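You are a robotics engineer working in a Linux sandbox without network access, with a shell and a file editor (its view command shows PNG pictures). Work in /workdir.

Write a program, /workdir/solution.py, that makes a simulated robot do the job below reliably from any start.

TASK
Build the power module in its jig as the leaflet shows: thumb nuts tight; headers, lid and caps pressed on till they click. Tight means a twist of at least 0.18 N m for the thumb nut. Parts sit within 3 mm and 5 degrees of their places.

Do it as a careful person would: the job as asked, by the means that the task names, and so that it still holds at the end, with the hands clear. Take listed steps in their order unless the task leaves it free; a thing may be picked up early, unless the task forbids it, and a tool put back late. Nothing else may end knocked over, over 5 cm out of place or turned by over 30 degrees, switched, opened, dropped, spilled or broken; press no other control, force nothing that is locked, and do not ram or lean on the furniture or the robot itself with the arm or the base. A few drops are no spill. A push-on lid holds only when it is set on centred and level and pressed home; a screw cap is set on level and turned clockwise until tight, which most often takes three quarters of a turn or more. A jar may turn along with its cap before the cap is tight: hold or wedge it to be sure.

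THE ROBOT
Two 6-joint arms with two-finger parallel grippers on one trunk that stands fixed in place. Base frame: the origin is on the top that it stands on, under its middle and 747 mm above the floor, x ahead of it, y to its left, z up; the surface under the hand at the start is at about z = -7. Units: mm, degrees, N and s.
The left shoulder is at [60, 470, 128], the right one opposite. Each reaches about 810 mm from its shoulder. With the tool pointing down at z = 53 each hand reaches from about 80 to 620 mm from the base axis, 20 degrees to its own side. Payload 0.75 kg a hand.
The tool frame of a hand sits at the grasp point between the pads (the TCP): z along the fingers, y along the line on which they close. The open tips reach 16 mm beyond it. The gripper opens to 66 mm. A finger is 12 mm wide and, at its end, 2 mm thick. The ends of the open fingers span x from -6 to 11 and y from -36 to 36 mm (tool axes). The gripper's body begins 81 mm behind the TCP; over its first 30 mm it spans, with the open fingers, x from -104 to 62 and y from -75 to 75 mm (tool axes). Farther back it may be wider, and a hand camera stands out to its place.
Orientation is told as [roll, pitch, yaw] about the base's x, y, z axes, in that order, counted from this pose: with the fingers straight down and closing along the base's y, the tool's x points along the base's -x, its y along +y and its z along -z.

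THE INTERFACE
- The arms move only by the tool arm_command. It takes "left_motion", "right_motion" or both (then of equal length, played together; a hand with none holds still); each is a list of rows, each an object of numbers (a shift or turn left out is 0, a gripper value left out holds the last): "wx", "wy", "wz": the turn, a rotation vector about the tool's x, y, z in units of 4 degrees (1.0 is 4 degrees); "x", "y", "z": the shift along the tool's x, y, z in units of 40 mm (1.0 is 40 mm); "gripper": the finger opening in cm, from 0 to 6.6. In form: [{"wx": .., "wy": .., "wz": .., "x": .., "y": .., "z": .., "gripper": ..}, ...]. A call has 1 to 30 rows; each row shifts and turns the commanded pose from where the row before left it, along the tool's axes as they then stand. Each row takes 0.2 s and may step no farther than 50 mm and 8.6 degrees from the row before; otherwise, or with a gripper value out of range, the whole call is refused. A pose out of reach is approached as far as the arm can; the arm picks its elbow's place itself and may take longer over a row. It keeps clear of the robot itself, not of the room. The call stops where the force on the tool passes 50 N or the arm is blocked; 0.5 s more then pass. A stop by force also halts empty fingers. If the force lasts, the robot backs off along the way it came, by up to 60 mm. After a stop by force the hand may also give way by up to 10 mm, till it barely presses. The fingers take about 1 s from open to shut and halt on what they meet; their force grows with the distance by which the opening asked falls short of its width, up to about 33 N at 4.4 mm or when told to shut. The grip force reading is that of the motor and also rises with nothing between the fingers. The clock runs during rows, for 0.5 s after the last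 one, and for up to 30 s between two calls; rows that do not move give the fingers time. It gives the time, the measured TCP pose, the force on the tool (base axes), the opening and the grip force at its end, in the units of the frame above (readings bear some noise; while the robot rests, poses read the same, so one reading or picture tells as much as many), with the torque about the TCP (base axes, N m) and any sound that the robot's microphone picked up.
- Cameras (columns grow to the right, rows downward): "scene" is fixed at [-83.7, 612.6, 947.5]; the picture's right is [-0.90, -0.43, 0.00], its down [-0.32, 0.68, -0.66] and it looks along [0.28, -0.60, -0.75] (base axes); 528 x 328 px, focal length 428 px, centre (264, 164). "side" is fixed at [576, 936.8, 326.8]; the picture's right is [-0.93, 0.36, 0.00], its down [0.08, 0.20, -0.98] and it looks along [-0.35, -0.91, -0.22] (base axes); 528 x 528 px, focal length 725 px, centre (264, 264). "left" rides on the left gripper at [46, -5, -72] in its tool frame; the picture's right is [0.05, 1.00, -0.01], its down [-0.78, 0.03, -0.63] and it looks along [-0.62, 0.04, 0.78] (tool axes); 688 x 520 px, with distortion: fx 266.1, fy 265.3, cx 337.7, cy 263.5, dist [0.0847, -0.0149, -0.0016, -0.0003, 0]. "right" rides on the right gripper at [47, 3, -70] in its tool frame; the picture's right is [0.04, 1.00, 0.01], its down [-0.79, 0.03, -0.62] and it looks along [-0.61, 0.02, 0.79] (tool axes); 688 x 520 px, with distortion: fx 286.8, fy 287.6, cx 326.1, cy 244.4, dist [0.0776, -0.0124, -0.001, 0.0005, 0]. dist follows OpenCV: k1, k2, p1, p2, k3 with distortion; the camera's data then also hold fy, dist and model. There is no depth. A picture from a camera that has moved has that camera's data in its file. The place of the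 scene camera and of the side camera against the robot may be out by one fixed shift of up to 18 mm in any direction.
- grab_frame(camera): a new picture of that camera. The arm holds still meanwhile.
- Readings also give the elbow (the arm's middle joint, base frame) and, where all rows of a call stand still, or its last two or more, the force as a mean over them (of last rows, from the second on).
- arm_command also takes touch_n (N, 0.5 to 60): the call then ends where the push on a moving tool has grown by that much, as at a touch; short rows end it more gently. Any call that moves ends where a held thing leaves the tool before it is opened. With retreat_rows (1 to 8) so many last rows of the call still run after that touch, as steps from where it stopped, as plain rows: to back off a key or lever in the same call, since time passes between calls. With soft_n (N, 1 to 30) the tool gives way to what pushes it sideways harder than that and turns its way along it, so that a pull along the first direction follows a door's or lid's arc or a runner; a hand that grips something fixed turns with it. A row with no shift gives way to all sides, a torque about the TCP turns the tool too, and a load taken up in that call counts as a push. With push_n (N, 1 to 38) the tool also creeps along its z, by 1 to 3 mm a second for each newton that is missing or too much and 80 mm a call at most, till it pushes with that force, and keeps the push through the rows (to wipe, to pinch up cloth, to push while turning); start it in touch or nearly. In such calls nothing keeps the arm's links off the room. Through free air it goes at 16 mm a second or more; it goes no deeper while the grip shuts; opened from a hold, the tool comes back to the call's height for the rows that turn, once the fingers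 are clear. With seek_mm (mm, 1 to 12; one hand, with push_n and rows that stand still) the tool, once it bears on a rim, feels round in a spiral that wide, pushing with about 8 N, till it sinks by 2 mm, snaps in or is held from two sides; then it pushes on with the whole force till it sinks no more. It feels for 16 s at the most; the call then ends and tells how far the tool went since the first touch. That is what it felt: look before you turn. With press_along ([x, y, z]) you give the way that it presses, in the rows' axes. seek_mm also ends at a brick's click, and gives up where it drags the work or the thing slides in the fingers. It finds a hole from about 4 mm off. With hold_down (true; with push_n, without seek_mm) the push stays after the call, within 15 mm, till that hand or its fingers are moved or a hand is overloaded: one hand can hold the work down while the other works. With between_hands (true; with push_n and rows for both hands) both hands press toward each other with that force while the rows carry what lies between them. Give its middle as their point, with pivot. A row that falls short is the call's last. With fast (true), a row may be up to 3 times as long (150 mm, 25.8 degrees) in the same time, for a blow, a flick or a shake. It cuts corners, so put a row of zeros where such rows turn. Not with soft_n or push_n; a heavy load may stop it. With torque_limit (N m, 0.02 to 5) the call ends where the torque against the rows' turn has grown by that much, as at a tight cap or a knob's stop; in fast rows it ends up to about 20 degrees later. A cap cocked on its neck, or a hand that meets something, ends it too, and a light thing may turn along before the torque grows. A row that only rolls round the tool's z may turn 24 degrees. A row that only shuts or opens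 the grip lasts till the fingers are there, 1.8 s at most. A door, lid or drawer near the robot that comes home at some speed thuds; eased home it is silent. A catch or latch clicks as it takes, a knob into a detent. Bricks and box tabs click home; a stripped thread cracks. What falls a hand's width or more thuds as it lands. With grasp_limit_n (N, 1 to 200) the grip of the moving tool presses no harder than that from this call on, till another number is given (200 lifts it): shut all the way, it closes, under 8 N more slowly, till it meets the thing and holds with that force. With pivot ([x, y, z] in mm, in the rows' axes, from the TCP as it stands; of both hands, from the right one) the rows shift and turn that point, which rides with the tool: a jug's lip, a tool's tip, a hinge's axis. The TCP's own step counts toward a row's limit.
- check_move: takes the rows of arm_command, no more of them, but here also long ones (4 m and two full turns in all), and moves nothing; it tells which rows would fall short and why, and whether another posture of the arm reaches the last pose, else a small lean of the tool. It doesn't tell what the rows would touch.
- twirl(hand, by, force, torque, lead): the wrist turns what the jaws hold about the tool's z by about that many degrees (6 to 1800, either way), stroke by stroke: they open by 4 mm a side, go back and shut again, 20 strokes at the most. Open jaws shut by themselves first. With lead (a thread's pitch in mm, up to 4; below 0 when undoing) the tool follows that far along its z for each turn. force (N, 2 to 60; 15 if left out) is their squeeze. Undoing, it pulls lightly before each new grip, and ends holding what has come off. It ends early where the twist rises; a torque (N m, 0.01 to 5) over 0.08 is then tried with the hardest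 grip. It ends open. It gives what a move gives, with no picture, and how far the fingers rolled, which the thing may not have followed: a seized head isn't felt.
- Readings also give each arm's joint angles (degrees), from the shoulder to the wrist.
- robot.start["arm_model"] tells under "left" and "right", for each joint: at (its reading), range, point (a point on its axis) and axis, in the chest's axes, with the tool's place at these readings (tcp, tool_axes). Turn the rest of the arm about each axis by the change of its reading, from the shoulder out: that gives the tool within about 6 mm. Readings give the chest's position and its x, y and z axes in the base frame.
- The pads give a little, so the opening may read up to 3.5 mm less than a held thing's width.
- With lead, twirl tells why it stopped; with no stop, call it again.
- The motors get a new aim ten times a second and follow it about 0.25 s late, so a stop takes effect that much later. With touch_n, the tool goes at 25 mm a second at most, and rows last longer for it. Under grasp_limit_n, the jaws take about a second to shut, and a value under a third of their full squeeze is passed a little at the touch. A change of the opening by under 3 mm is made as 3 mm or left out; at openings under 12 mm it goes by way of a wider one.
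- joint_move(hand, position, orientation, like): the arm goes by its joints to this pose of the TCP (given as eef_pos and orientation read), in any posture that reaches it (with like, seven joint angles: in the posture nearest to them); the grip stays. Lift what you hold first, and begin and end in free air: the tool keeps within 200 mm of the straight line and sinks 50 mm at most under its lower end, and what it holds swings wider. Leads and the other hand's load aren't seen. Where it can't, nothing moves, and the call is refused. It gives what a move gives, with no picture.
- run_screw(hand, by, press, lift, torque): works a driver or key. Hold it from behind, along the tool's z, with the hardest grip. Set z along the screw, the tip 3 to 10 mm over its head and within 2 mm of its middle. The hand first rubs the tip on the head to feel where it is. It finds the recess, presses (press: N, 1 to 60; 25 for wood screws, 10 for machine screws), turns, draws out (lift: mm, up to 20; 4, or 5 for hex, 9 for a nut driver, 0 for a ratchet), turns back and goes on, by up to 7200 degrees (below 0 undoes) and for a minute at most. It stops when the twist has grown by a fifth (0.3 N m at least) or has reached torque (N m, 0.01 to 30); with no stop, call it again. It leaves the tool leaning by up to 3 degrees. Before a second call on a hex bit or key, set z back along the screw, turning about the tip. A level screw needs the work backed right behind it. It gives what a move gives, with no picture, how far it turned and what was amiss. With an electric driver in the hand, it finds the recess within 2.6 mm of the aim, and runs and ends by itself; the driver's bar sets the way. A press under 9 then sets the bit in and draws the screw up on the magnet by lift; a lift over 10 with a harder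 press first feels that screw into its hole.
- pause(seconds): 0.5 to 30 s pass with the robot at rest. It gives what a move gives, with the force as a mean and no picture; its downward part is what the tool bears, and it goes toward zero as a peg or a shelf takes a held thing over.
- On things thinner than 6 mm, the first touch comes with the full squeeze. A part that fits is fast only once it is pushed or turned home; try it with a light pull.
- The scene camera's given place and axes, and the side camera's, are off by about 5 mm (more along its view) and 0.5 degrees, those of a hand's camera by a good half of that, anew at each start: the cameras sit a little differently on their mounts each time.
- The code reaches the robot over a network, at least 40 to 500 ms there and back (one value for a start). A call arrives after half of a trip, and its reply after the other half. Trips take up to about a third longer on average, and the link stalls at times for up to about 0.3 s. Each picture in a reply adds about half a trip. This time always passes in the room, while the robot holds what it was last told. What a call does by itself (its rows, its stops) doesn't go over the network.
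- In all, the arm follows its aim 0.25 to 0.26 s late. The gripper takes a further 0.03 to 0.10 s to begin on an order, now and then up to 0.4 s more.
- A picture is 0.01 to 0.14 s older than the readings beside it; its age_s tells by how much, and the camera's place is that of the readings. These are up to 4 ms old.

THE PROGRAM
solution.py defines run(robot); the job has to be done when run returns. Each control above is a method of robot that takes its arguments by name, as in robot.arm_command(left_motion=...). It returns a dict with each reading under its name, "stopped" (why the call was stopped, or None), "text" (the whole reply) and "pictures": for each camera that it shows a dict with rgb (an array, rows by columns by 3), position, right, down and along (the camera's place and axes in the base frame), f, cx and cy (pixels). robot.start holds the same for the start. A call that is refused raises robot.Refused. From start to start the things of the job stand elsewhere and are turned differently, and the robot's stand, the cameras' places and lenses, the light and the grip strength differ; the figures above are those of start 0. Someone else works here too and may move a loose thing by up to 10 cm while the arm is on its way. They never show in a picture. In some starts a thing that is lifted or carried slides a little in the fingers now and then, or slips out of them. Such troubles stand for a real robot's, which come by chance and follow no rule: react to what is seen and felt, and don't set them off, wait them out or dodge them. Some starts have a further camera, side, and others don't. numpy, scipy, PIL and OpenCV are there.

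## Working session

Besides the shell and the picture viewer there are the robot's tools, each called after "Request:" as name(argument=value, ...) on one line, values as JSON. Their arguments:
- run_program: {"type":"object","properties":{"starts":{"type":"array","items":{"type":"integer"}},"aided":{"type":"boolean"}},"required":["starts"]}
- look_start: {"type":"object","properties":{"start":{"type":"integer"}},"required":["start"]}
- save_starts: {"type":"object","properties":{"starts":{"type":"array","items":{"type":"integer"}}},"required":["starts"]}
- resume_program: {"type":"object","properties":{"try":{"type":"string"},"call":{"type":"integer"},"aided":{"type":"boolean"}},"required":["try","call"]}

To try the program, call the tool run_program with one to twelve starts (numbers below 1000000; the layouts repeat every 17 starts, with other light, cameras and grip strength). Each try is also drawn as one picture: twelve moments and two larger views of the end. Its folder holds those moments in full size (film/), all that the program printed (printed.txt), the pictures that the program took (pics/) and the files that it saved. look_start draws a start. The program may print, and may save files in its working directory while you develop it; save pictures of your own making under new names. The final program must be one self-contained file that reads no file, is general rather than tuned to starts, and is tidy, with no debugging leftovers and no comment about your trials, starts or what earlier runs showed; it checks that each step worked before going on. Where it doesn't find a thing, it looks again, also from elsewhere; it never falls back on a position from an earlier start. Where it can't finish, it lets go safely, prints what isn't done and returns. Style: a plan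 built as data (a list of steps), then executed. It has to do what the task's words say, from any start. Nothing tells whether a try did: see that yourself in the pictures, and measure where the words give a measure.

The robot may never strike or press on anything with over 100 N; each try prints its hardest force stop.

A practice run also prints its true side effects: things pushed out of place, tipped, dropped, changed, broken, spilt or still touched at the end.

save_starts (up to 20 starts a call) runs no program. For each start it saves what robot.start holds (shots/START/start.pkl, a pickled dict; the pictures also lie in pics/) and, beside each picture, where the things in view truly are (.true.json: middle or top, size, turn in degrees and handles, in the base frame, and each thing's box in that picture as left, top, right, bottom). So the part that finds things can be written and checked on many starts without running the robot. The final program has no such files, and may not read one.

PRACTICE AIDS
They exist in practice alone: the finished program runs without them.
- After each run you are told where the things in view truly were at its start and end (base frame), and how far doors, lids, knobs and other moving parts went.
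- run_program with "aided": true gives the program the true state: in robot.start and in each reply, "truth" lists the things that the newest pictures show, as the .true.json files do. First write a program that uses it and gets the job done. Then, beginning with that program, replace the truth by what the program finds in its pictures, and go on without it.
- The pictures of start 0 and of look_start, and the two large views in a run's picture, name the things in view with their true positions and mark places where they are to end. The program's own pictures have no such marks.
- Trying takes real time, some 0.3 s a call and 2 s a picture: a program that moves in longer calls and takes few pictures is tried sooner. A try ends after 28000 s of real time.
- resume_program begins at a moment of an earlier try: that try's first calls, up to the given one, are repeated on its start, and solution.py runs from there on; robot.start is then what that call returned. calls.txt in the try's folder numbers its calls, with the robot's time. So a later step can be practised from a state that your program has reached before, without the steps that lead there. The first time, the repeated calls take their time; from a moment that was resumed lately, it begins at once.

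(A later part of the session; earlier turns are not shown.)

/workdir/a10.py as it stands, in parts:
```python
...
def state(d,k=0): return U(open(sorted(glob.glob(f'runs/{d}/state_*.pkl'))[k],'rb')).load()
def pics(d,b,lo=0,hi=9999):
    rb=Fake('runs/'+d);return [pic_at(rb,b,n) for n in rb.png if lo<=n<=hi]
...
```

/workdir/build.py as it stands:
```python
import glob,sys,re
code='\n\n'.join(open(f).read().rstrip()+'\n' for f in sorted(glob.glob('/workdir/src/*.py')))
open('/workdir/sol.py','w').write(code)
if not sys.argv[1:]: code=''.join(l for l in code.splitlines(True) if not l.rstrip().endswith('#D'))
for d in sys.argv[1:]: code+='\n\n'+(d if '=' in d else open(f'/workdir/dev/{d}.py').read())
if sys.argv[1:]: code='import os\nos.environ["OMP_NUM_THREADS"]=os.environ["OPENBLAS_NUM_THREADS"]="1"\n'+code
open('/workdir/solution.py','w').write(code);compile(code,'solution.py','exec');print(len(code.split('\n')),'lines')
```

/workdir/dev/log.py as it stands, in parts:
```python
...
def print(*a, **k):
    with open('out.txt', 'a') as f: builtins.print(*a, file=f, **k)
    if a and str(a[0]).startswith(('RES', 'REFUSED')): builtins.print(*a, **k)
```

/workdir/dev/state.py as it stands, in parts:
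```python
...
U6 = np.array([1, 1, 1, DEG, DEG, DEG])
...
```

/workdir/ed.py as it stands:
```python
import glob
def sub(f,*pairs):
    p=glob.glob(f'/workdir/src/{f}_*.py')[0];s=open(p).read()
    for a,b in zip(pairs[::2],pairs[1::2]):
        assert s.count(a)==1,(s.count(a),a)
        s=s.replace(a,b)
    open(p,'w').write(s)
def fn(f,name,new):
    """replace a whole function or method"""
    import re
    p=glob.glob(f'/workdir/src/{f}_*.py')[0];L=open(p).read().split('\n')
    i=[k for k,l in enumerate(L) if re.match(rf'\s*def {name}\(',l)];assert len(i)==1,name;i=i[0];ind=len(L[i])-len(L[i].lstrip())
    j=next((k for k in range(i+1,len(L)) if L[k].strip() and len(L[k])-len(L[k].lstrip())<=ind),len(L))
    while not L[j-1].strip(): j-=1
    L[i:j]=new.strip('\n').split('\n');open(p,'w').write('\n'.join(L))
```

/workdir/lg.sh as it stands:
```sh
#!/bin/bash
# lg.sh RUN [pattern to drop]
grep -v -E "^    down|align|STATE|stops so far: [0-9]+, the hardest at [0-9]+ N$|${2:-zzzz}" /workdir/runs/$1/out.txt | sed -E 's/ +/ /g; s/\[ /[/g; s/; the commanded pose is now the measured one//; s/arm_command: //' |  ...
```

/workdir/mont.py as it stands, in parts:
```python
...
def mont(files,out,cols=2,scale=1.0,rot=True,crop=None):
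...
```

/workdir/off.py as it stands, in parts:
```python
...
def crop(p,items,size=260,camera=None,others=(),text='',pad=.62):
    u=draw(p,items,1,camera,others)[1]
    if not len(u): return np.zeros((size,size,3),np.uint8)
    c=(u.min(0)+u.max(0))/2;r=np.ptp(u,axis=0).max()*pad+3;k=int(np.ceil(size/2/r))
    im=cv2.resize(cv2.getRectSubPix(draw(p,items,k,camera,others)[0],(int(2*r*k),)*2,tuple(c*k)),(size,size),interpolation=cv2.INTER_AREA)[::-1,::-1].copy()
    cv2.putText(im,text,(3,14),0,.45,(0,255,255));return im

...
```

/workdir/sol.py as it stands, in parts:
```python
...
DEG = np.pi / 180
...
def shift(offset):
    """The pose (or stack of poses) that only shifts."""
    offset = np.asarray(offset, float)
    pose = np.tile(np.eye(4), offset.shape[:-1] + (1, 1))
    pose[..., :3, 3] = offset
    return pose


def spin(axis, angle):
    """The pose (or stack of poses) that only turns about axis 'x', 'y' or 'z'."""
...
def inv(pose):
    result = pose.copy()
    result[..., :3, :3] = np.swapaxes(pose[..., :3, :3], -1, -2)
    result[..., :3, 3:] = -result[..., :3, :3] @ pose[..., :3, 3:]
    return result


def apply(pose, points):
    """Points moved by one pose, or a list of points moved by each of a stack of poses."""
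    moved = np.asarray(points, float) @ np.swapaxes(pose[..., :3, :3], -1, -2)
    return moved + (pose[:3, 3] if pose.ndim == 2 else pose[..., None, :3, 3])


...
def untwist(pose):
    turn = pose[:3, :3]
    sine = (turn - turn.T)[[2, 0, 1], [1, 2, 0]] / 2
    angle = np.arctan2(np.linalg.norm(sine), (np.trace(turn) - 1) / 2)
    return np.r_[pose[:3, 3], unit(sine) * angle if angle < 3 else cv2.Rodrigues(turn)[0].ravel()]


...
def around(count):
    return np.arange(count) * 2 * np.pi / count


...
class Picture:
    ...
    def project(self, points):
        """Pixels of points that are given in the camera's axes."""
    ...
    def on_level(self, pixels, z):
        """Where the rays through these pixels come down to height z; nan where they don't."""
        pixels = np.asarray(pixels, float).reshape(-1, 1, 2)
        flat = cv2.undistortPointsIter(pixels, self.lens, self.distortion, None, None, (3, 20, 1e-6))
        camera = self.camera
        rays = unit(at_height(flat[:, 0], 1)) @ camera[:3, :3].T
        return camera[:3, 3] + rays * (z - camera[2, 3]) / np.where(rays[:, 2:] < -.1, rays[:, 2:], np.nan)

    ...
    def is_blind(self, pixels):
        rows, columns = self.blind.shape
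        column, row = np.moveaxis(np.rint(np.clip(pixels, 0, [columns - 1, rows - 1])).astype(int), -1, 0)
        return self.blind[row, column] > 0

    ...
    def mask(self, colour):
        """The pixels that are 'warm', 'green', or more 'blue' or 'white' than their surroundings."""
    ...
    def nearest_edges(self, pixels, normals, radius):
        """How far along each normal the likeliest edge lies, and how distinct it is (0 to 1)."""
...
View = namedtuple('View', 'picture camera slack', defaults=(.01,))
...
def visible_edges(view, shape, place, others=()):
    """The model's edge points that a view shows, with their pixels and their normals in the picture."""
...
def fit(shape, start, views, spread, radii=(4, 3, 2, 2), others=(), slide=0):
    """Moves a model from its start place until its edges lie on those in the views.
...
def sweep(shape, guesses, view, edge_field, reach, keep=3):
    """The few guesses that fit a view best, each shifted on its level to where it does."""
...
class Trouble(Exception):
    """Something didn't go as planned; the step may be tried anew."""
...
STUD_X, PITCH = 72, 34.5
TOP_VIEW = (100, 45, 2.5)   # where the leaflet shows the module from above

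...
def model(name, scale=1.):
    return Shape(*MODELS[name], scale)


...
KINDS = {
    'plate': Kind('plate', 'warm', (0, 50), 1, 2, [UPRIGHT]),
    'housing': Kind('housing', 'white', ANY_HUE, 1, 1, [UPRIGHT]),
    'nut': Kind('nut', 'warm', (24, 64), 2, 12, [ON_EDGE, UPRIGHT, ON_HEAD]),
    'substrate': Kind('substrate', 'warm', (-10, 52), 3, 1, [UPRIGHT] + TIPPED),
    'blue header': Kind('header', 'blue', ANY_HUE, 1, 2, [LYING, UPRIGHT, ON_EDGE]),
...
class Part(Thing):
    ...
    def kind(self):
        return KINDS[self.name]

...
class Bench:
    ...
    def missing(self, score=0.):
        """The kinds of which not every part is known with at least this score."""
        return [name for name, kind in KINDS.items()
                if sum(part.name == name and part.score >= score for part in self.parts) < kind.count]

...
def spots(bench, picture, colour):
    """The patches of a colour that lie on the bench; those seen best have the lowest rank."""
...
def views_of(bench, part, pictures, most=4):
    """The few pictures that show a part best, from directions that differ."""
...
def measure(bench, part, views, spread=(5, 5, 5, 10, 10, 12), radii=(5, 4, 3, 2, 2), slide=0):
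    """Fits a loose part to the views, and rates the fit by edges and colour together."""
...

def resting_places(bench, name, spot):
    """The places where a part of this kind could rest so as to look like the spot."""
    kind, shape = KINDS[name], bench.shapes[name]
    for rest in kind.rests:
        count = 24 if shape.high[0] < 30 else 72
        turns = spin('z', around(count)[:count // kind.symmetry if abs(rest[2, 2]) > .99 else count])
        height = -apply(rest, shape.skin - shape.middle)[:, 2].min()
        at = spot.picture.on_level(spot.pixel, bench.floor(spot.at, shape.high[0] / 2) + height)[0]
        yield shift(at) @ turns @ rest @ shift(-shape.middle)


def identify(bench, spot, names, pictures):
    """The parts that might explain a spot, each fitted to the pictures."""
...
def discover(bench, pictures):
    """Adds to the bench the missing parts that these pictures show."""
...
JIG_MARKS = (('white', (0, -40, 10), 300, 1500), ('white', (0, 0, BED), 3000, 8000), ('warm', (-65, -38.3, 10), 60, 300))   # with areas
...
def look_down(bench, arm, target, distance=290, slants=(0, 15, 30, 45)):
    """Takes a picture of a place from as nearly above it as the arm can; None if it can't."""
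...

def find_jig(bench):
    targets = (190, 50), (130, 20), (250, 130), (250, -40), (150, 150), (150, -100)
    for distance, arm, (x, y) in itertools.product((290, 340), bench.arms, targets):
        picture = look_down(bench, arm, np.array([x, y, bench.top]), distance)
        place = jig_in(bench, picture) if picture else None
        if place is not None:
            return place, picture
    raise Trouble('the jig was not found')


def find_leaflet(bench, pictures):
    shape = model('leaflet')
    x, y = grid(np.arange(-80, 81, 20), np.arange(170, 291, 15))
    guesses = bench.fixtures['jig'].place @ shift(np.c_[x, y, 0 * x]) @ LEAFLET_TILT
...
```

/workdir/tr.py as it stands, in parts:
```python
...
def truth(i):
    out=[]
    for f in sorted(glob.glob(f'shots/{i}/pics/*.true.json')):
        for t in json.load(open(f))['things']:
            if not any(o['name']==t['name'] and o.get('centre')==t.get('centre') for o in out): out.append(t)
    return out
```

```bash
cd /workdir; cat > /tmp/e1.py <<'EOF'
from ed import *
fn(78,'jig_in','''
def jig_fits(bench, picture):
    """The jig fitted round each patch that may be its label, its block or its triangle."""
    shape, view = model('jig', bench.scale), View(picture, picture.camera)
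    edge_field = picture.edge_field(np.zeros((1, 2)), 999, 1.5)
    for colour, point, least, most in JIG_MARKS:
        for spot in spots(bench, picture, colour):
            if least < spot.area < most:
                at = picture.on_level(spot.pixel, bench.top + point[2])[0]
                guesses = shift(at) @ spin('z', np.arange(-170, -9, 4) * DEG) @ shift(np.multiply(point, -bench.scale))
                for guess in sweep(shape, guesses, view, edge_field, 6, 2):
                    yield fit(shape, guess, [view], (15, 15, 15, 4, 4, 6), (7, 5, 4, 3, 2, 2))
''')
fn(78,'find_jig','''
def find_jig(bench):
    """Looks for the jig ahead of the robot; the longer that takes, the more of it may be covered."""
    targets = (190, 50), (130, 20), (250, 130), (250, -40), (150, 150), (150, -100)
    for looks, (distance, arm, (x, y)) in enumerate(itertools.product((290, 340), bench.arms, targets)):
        picture = look_down(bench, arm, np.array([x, y, bench.top]), distance)
        fits = [found for found in jig_fits(bench, picture) if found.count > 130] if picture else []
        best = max(fits, key=lambda found: found.score, default=None)
        print('jig?', best and (round(best.score, 2), best.count))  #D
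        if best and best.score > max(.7, .92 - .015 * looks):
            return best.place, picture
    raise Trouble('the jig was not found')
''')
EOF
PYTHONPATH=. python3 /tmp/e1.py; python3 build.py log state main "DEV.update(tries=4)"
./lg.sh 019_start15 | grep -n -E "spot|RES|==" | head -60; cat tr.py; ls runs/019_start15/*.pkl; cat runs/019_start15/printed.txt | tail -20
```

```text
1998 lines
9: spot warm [346.49 -143.88 9.45] yellow header 0.79
10: spot warm [377.2 -77.03 9.45] cap 0.82
11: spot warm [401.96 -137.45 9.45] nut 0.75
12: spot green [491.88 -342.72 9.45] green header 0.8
13: spot warm [395.2 -413.91 9.45] substrate 0.86
14: spot warm [96.72 -139.16 9.45] nut 0.71
15: spot white [247.63 330.91 9.45] housing 0.95
16: spot warm [398.2 -460.44 9.45] substrate 0.9
17: spot warm [318.06 -306. 9.45] substrate 0.88
18: spot warm [203.1 -173.28 9.45] cap 0.87
19: spot blue [334.78 12.29 9.45] blue header 0.83
20: spot warm [161.38 -184.09 9.45] cap 0.86
21: spot warm [189.07 204.78 9.45] plate 0.88
22:RES bgy missing ['lid'] scale 0.989
23:== 0 set in the plate (0, 0, 0)
35:== 1 set in the housing (0, 0, 4)
48:== 2 set in the nut (-72, 0, 10)
58:== 3 tighten the nut (-72, 0, 10)
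63:== 4 set in the nut (72, 0, 10)
79:== 5 tighten the nut (72, 0, 10)
84:== 6 set in the substrate (-34.5, 6.5, 4)
95:== 7 set in the substrate (0.0, 6.5, 4)
106:== 8 set in the substrate (34.5, 6.5, 4)
117:== 9 set in the blue header (-34.5, -20.4, 12.4)
140:== 10 press home the blue header (-34.5, -20.4, 12.4)
144:== 11 set in the green header (0.0, -20.4, 12.4)
160:== 12 press home the green header (0.0, -20.4, 12.4)
164:== 13 set in the yellow header (34.5, -20.4, 12.4)
174:== 14 press home the yellow header (34.5, -20.4, 12.4)
178:== 15 set in the lid (0, 6.2, 13.2)
179:RES gave up at 15 no lid was found
import json,glob
def truth(i):
    out=[]
    for f in sorted(glob.glob(f'shots/{i}/pics/*.true.json')):
        for t in json.load(open(f))['things']:
            if not any(o['name']==t['name'] and o.get('centre')==t.get('centre') for o in out): out.append(t)
    return out
runs/019_start15/calls.pkl
runs/019_start15/fits.pkl
runs/019_start15/state_0087.pkl
runs/019_start15/state_0124.pkl
runs/019_start15/state_0159.pkl
runs/019_start15/state_0195.pkl
runs/019_start15/state_0276.pkl
runs/019_start15/state_0331.pkl
runs/019_start15/state_0412.pkl
runs/019_start15/state_0444.pkl
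runs/019_start15/state_0476.pkl
runs/019_start15/state_0510.pkl
runs/019_start15/state_0592.pkl
runs/019_start15/state_0606.pkl
runs/019_start15/state_0661.pkl
runs/019_start15/state_0675.pkl
runs/019_start15/state_0711.pkl
runs/019_start15/state_0727.pkl
RES bgy missing ['lid'] scale 0.989
RES gave up at 15 no lid was found
```

```bash
cd /workdir; cat a4.py; ls shots; python3 -c "
from tr import truth
for t in truth(15): print(t)
" | cut -c1-260 | head -30
```

```text
from off import *
from tr import truth
log=[];sol.print=lambda *a:log.append(a)
for i in map(int,sys.argv[1:]):
    b,c,P=load2(i);t0=time.time();log.clear()
    L=find_leaflet(b,[p for p in P[2:-1] if p is not [q for q in P if q.arm.side=='left'][-1]]);t1=time.time()
    H=headers_shown(P[-1],L)
    discover(b,P[2:]);print('== start',i,'time %.1f %.1f'%(t1-t0,time.time()-t1),log[0][1],log[1][1:],H and [h[0] for h in H],'missing',b.missing())
    print('   ',' '.join('%s:%.2f'%(l[3][:4],l[4]) for l in log[2:]))
    pickle.dump(([(p.name,p.place) for p in b.parts],L),open(survey_dir(i)+'/parts.pkl','wb'))
0
1
10
100
101
102
103
104
105
106
107
108
109
11
110
111
112
113
114
115
116
117
118
119
12
13
14
15
16
17
18
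19
2
3
4
5
6
7
8
9
{'name': 'copper base plate', 'centre': [176.0, 232.0, 15.0], 'size': [162.0, 53.0, 4.0], 'yaw': -64.0, 'tilt': 0, 'foot_top_z': [13.0, 17.0], 'box': [563, -15, 721, 63]}
{'name': 'module housing', 'centre': [254.0, 337.0, 13.0], 'size': [162.0, 53.0, 16.0], 'yaw': 5.0, 'tilt': 0, 'foot_top_z': [5.0, 21.0], 'box': [669, 145, 713, 226]}
{'name': 'chip substrate', 'centre': [397.0, -458.0, 18.0], 'size': [31.0, 34.0, 36.0], 'yaw': -171.0, 'tilt': 0, 'foot_top_z': [-1.0, 36.0]}
{'name': 'chip substrate', 'centre': [316.0, -303.0, 24.0], 'size': [31.0, 34.0, 36.0], 'yaw': -141.0, 'tilt': 0, 'foot_top_z': [5.0, 42.0]}
{'name': 'chip substrate', 'centre': [395.0, -414.0, 21.0], 'size': [31.0, 34.0, 36.0], 'yaw': -165.0, 'tilt': 12, 'foot_top_z': [-1.0, 42.0]}
{'name': 'thumb nut', 'centre': [93.0, -135.0, 13.0], 'size': [26.0, 26.0, 34.0], 'yaw': 155.0, 'tilt': 90, 'foot_top_z': [-1.0, 26.0]}
{'name': 'thumb nut', 'centre': [399.0, -134.0, 13.0], 'size': [26.0, 26.0, 34.0], 'yaw': -19.0, 'tilt': 90, 'foot_top_z': [-1.0, 26.0]}
{'name': 'blue signal header', 'centre': [336.0, 15.0, 3.0], 'size': [18.0, 8.0, 26.0], 'yaw': -68.0, 'tilt': 90, 'foot_top_z': [-1.0, 7.0], 'box': [305, 160, 332, 196]}
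{'name': 'green signal header', 'centre': [491.0, -341.0, 3.0], 'size': [18.0, 8.0, 26.0], 'yaw': 13.0, 'tilt': 90, 'foot_top_z': [-1.0, 7.0]}
{'name': 'yellow signal header', 'centre': [344.0, -141.0, 3.0], 'size': [18.0, 8.0, 26.0], 'yaw': 159.0, 'tilt': 90, 'foot_top_z': [-1.0, 7.0], 'box': [112, 141, 154, 179]}
{'name': 'module lid', 'centre': [271.0, 71.0, 12.0], 'size': [110.0, 41.0, 15.0], 'yaw': 9.0, 'tilt': 5, 'foot_top_z': [-1.0, 24.0], 'box': [371, 5, 451, 181]}
{'name': 'terminal cap', 'centre': [161.0, -181.0, 7.0], 'size': [19.0, 19.0, 14.0], 'yaw': -67.0, 'tilt': 0, 'foot_top_z': [-1.0, 14.0]}
{'name': 'terminal cap', 'centre': [377.0, -74.0, 7.0], 'size': [19.0, 19.0, 14.0], 'yaw': -105.0, 'tilt': 0, 'foot_top_z': [-1.0, 14.0], 'box': [218, 197, 230, 222]}
{'name': 'terminal cap', 'centre': [201.0, -171.0, 7.0], 'size': [19.0, 19.0, 14.0], 'yaw': -16.0, 'tilt': 0, 'foot_top_z': [-1.0, 14.0]}
{'name': 'leaflet', 'centre': [549.0, -23.0, 132.0], 'size': [420.0, 193.0, 265.0], 'yaw': -88.0, 'tilt': 0, 'foot_top_z': [-1.0, 265.0], 'box': [-55, 275, 501, 566]}
```

```bash
cd /workdir; cat > a23.py <<'EOF'
"""discover offline on the survey pictures of full runs; compare with truth"""
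from a10 import *
from tr import truth
log=[];sol.print=lambda *a:log.append(a)
def setup(d):
    b=state(d)[0];n=int(sorted(glob.glob(f'runs/{d}/state_*.pkl'))[0][-8:-4])
    b.parts=[];b.shapes={name:model(kind.model,b.scale) for name,kind in KINDS.items()}
    return b,pics(d,b,4,n)
if __name__=='__main__':
  for a in sys.argv[1:]:
    for d in sorted(glob.glob(f'runs/{a}')):
        d=d[5:]
        if not glob.glob(f'runs/{d}/state_*'): continue
        b,P=setup(d);t0=time.time();log.clear();discover(b,P)
        i=int(d.split('start')[1]);T=truth(i) if os.path.exists(f'shots/{i}') else []
        bad=[p.name for p in b.parts if T and min([np.linalg.norm(p.middle-t['centre']) for t in T if all(w in t['name'] for w in p.name.split())]+[99])>9]
        print(d,'%.0fs'%(time.time()-t0),'missing',b.missing(),'far',bad,' '.join('%s:%.2f'%(p.name[:3],p.score) for p in sorted(b.parts,key=lambda p:p.name) if p.score<.75 or p.name in('lid','housing')))
EOF
python3 a23.py '01[89]_*'; python3 - <<'EOF'
from a23 import *
b,P=setup('019_start15')
x=np.array([271,71,12.]);ims=[]
for p in P:
    S=[s for s in spots(b,p,'white') if np.linalg.norm((s.at-x)[:2])<35]
    q=apply(inv(p.camera),x);u=p.project(q)
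    if q[2]>10 and not p.is_blind(u):
        im=p.rgb[...,::-1].copy();im[p.mask('white')>0]//=np.uint8([1,2,1])
        im=cv2.resize(cv2.getRectSubPix(im,(170,170),tuple(u)),(255,255))[::-1,::-1].copy();cv2.putText(im,'%d %s'%(p.n,[(round(s.area),round(s.rank)) for s in S]),(3,14),0,.45,(0,255,255));ims.append(im)
mont(ims[:24],'v/m.png',6,1,False)
EOF
```

```text
018_start0 12s missing [] far [] blu:0.74 cap:0.74 hou:0.95 lid:0.76 nut:0.64 nut:0.73
018_start1 8s missing [] far [] cap:0.75 hou:0.89 lid:0.91 nut:0.71 nut:0.69 sub:0.73
018_start2 10s missing [] far [] hou:0.94 lid:0.83 nut:0.70 nut:0.74 yel:0.73
018_start3 8s missing [] far [] hou:0.96 lid:0.80 nut:0.74 nut:0.74
018_start4 8s missing [] far [] blu:0.73 hou:0.94 lid:0.83 nut:0.73 nut:0.72 yel:0.75
018_start6 7s missing [] far [] hou:0.94 lid:0.87 nut:0.74 nut:0.74
019_start10 11s missing [] far [] hou:0.93 lid:0.85 nut:0.64 nut:0.68
019_start11 8s missing [] far [] blu:0.71 hou:0.92 lid:0.81 nut:0.70 nut:0.69
019_start12 6s missing [] far [] blu:0.72 cap:0.73 gre:0.73 hou:0.93 lid:0.79 nut:0.74
019_start13 13s missing [] far [] hou:0.82 lid:0.58 nut:0.64 nut:0.69 yel:0.74
019_start14 9s missing [] far [] hou:0.87 lid:0.70 nut:0.68 sub:0.73 yel:0.75
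019_start15 13s missing ['lid'] far [] hou:0.96 nut:0.75 nut:0.72
019_start16 6s missing [] far [] cap:0.74 hou:0.91 lid:0.68 nut:0.75
019_start17 9s missing ['housing'] far [] lid:0.73 nut:0.61 nut:0.68
019_start18 6s missing [] far [] hou:0.95 lid:0.74 nut:0.74 nut:0.72
019_start7 7s missing [] far [] cap:0.71 hou:0.86 lid:0.78 nut:0.68 nut:0.71 yel:0.73
019_start9 7s missing [] far [] blu:0.75 cap:0.63 cap:0.74 hou:0.94 lid:0.82 nut:0.68 nut:0.74
```

View /workdir/v/m.png

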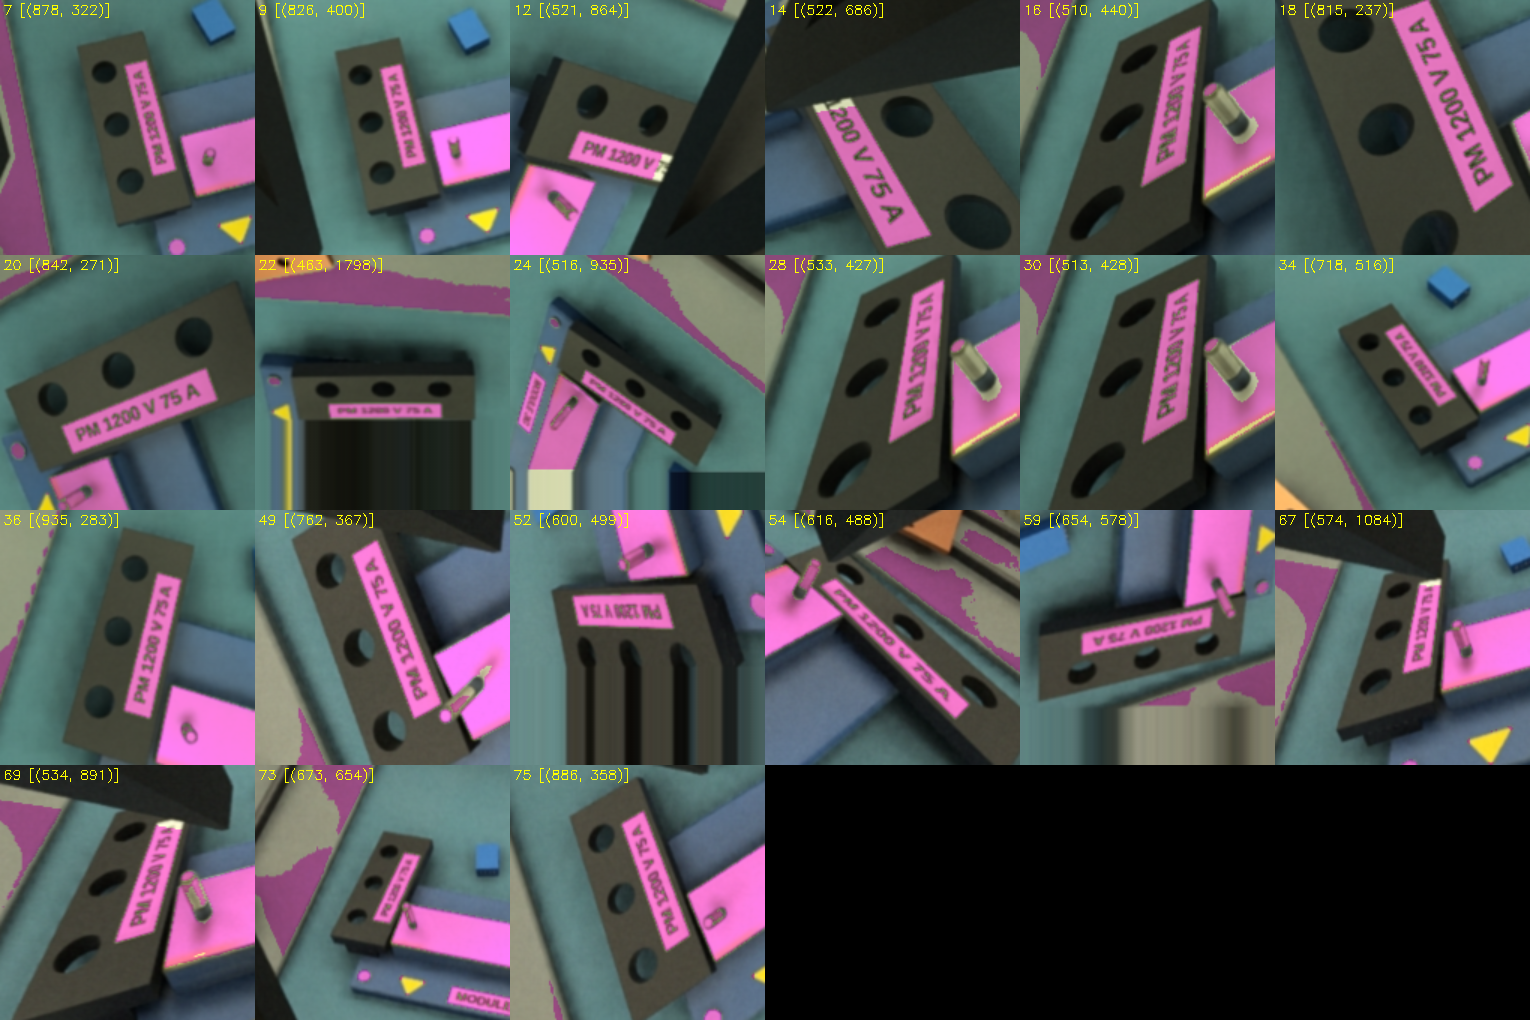

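```bash
cd /workdir; cat > /tmp/e1.py <<'EOF'
from ed import *
fn(75,'resting_places','''
def resting_places(bench, name, spot):
    """The places where a part of this kind could rest so as to look like the spot."""
    kind, shape = KINDS[name], bench.shapes[name]
    coloured = np.multiply(LID_LABEL, bench.scale) if name == 'lid' else shape.middle
    under, beside = bench.floor(spot.at, 0), bench.floor(spot.at, shape.high[0] / 2)
    for rest, floor in itertools.product(kind.rests, {under, beside, min(under, bench.top + 5)}):
        count = 24 if shape.high[0] < 30 else 72
        turns = spin('z', around(count)[:count // kind.symmetry if abs(rest[2, 2]) > .99 else count])
        height = -apply(rest, shape.skin - coloured)[:, 2].min()
        yield shift(spot.picture.on_level(spot.pixel, floor + height)[0]) @ turns @ rest @ shift(-coloured)
''')
sub(50,"TOP_VIEW =","LID_LABEL = (0, -11, 15.4)\nTOP_VIEW =")
EOF
PYTHONPATH=. python3 /tmp/e1.py; python3 build.py log state main "DEV.update(tries=4)"; python3 a23.py 019_start15 019_start13 019_start17
python3 - <<'EOF'
from a23 import *
b,P=setup('019_start17')
x=np.array([t for t in truth(17) if 'housing' in t['name']][0]['centre']);ims=[];print([t for t in truth(17) if 'housing' in t['name']], [a.grey for a in b.arms])
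for p in P:
    S=[s for s in spots(b,p,'white') if np.linalg.norm((s.at-x)[:2])<60]
    q=apply(inv(p.camera),x);u=p.project(q)
    if q[2]>10 and not p.is_blind(u):
      for k in (0,1):
        im=p.rgb[...,::-1].copy()
        if k: im[p.mask('white')>0]//=np.uint8([1,2,1])
        im=cv2.resize(cv2.getRectSubPix(im,(220,220),tuple(u)),(255,255))[::-1,::-1].copy();cv2.putText(im,'%d %s'%(p.n,[(round(s.area),round(s.rank)) for s in S]),(3,14),0,.45,(0,0,255));ims.append(im)
mont(ims[:18],'v/m.png',6,1,False)
EOF
```

```text
2000 lines
019_start15 9s missing [] far [] hou:0.96 lid:0.79 nut:0.75 nut:0.72
019_start13 16s missing [] far [] hou:0.82 lid:0.58 nut:0.64 nut:0.69 yel:0.74
019_start17 13s missing ['housing'] far [] lid:0.73 nut:0.61 nut:0.68
[{'name': 'module housing', 'centre': [199.0, 226.0, 7.0], 'size': [156.0, 51.0, 15.0], 'yaw': 132.0, 'tilt': 5, 'foot_top_z': [-7.0, 22.0], 'box': [565, -22, 716, 75]}] [array([152., 166., 131.], dtype=float32), array([123., 107.,  93.], dtype=float32)]
```

View /workdir/v/m.png

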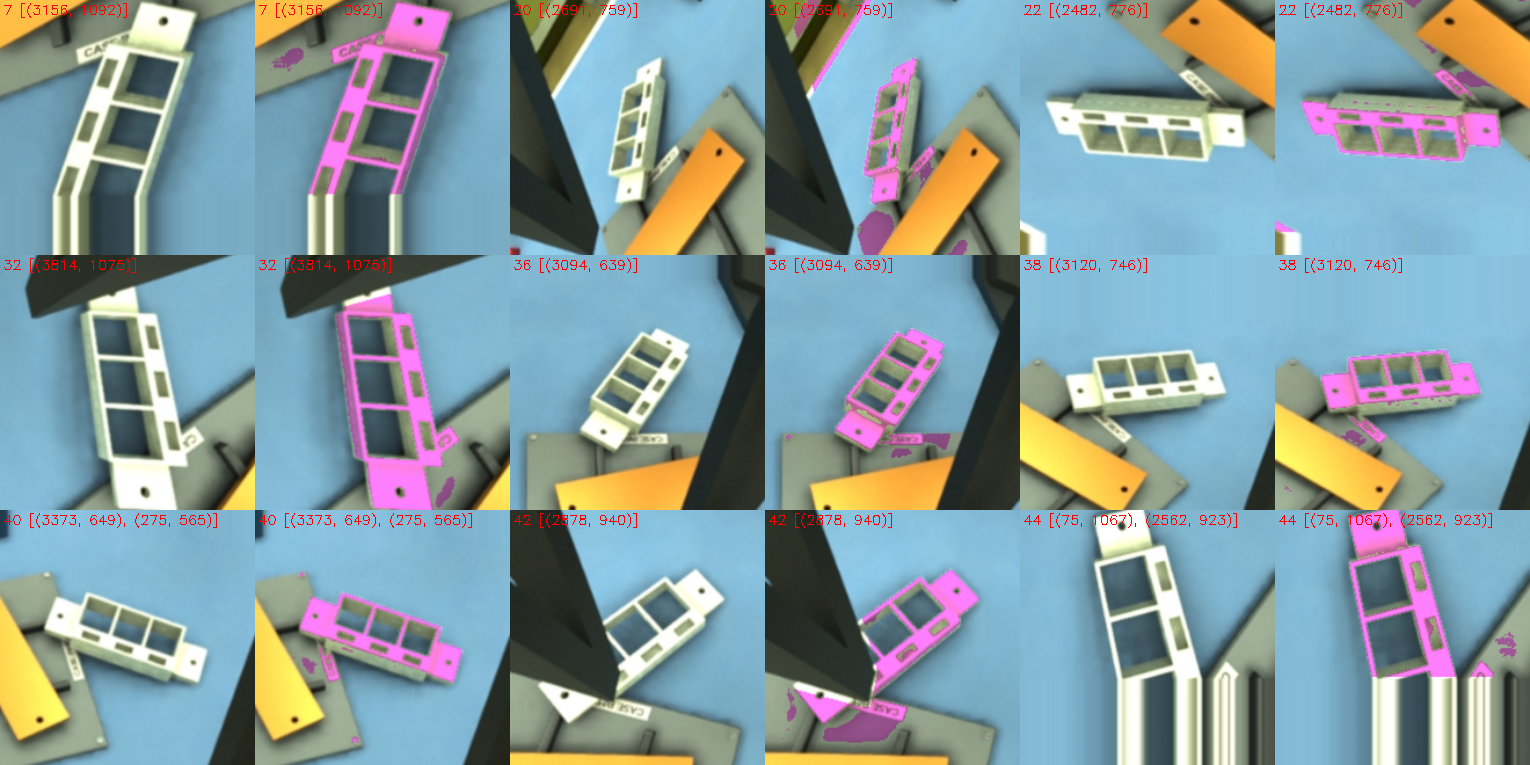

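```bash
cd /workdir; cat > a24.py <<'EOF'
"""edge bias toward the dark side, by brightness of the bright side"""
from a10 import *
from tr import truth
def resid(p,shape,place,gamma=1):
    v=View(p,p.camera);f=fit(shape,place,[v],(1,1,.3,.3,.3,.3),(4,3,2))
    if f.count<80 or f.score<.45: return np.zeros((0,3)),f.score
    pts,px,nm=visible_edges(v,shape,f.place)
    off,w=p.nearest_edges(px,nm,2.5)
    g=lambda d:cv2.remap(p.rgb,np.float32(px+(off[:,None]+d)*nm)[None],None,cv2.INTER_LINEAR)[0].mean(1)
    a,c=g(-2.5),g(2.5);ok=(w>.7)&(abs(a-c)>30)
    return np.c_[off*np.sign(a-c),np.maximum(a,c),np.minimum(a,c)][ok],f.score
for d in sys.argv[1:]:
    b=state(d)[0];n=int(sorted(glob.glob(f'runs/{d}/state_*.pkl'))[0][-8:-4]);P=pics(d,b,4,n)
    for arm in b.arms:
        R=np.vstack([resid(p,b.fixtures['jig'].shape,b.fixtures['jig'].place)[0] for p in P if p.arm is arm])
        print(d,arm.side[0],np.round(arm.grey),' '.join('%d:%.2f(%d)'%(lo,np.median(R[m,0]),m.sum()) for lo,hi in ((0,150),(150,180),(180,210),(210,235),(235,245),(245,256)) for m in [(R[:,1]>=lo)&(R[:,1]<hi)] if m.sum()>20))
EOF
python3 a24.py 019_start17 019_start13 019_start16 019_start14 018_start0 019_start12 019_start7
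```

```text
019_start17 l [152. 166. 131.] 180:0.22(258) 210:0.08(212) 235:0.13(214) 245:0.31(2059)
019_start17 r [123. 107.  93.] 0:-0.06(80) 150:0.09(533) 180:0.12(943) 210:0.12(1049) 235:0.13(245) 245:0.17(442)
019_start13 l [110. 102.  80.] 0:0.14(711) 150:0.22(1246) 180:0.20(1389) 210:0.23(249)
019_start13 r [101. 101.  88.] 0:0.02(639) 150:0.09(1411) 180:0.10(973) 210:0.07(64)
019_start16 l [139. 137. 117.] 0:0.12(257) 150:0.08(736) 180:0.10(820) 210:0.14(1321) 235:0.17(418) 245:0.20(123)
019_start16 r [127. 121. 109.] 0:-0.05(423) 150:0.05(854) 180:0.06(1242) 210:0.08(253)
019_start14 l [94. 98. 76.] 0:0.06(627) 150:0.10(1404) 180:0.12(1679) 210:0.16(232)
019_start14 r [ 94. 111.  95.] 0:0.02(226) 150:0.03(686) 180:0.06(1119) 210:0.04(879) 235:0.03(301) 245:0.08(187)
018_start0 l [103. 106.  91.] 0:-0.06(262) 150:-0.01(442) 180:-0.00(1380) 210:0.02(534) 235:0.07(64) 245:0.09(54)
018_start0 r [116. 115. 107.] 0:-0.07(72) 150:0.13(394) 180:0.11(825) 210:0.12(970) 235:0.13(157) 245:0.11(29)
019_start12 l [119. 132. 123.] 0:0.05(400) 150:0.06(687) 180:0.08(1311) 210:0.05(427) 235:0.09(21)
019_start12 r [147. 137. 123.] 0:0.11(304) 150:0.07(384) 180:0.09(1172) 210:0.13(618) 235:0.10(118) 245:0.16(108)
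019_start7 l [148. 150. 112.] 150:0.07(115) 180:0.10(446) 210:0.08(582) 235:0.13(727) 245:0.20(1729)
019_start7 r [145. 148. 121.] 150:0.02(149) 180:0.05(211) 210:0.08(498) 235:0.12(807) 245:0.16(511)
```

```bash
cd /workdir; ./lg.sh 019_start17 | head -8; cat > a25.py <<'EOF'
from a23 import *
d=sys.argv[1];name=sys.argv[2]
b,P=setup(d);print(b.scale,b.top)
t=[t for t in truth(int(d.split('start')[1])) if name in t['name']][0];print(t)
sh=b.shapes[name];ims=[]
best=None
for flip in (0,180):
    part=Part(name,sh,shift(t['centre'])@spin('z',(t['yaw']+flip)*DEG)@shift(-sh.middle))
    V=views_of(b,part,P)
    for k in range(3):
        f=measure(b,part,V,slide=7 if k<2 else 0,radii=(7,5,4,3,2,2));part.place=f.place;print(flip,round(f.score,2),part.middle,[v.picture.n for v in V])
    if best is None or f.score>best.score: best=f
for v in V:
    g=fit(sh,best.place,[v],(3,3,3,3,3,3),(4,3,2,2));print(v.picture.n,round(g.score,2),untwist(inv(best.place)@g.place)/U6)
    ims.append(crop(v.picture,[(sh,g.place)],380))
mont(ims,'v/m.png',4,1,False)
EOF
python3 a25.py 019_start17 housing
```

```text
jig? [248.24 8.17 5. ] 0.93 184
cal [256.33 -70.47 -7.13 -1.82 0.95] [('lj', 38), ('lj', 128), ('lj', 34), ('lj', 44), ('lj', 56)] 46
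leaflet (np.float64(0.9729073868786753), 818)
caps 57 86 0.20305452 [0.3 -0.09 -0.31 0.06 0.25 0.01 -0.33 0.13 0.34]
 spot warm [164.12 -97.09 2.87] cap 0.81
 spot warm [201.31 -455.16 2.87] substrate 0.91
 spot warm [302.9 -266.65 2.87] substrate 0.9
 spot white [439.66 84.24 2.87] lid 0.73
0.9545344029224712 -7.12926163259522
{'name': 'module housing', 'centre': [199.0, 226.0, 7.0], 'size': [156.0, 51.0, 15.0], 'yaw': 132.0, 'tilt': 5, 'foot_top_z': [-7.0, 22.0], 'box': [565, -22, 716, 75]}
0 0.44 [199.67 226.6    7.21] [32, 40, 36, 20]
0 0.44 [199.63 226.65   7.3 ] [32, 40, 36, 20]
0 0.44 [199.62 226.65   7.3 ] [32, 40, 36, 20]
180 0.2 [200.16 226.97   8.09] [32, 40, 36, 20]
180 0.26 [199.8  226.59   6.74] [32, 40, 36, 20]
180 0.26 [199.84 226.67   6.84] [32, 40, 36, 20]
32 0.71 [ 0.22 -0.27 -1.05 -2.18  0.82 -0.37]
40 0.67 [ 0.06 -0.95  0.96 -0.02 -0.33 -0.41]
36 0.63 [-5.26 -1.65  4.49 -0.44  0.79  0.35]
20 0.68 [-1.28 -1.33  1.04  0.34 -0.03 -0.18]
```

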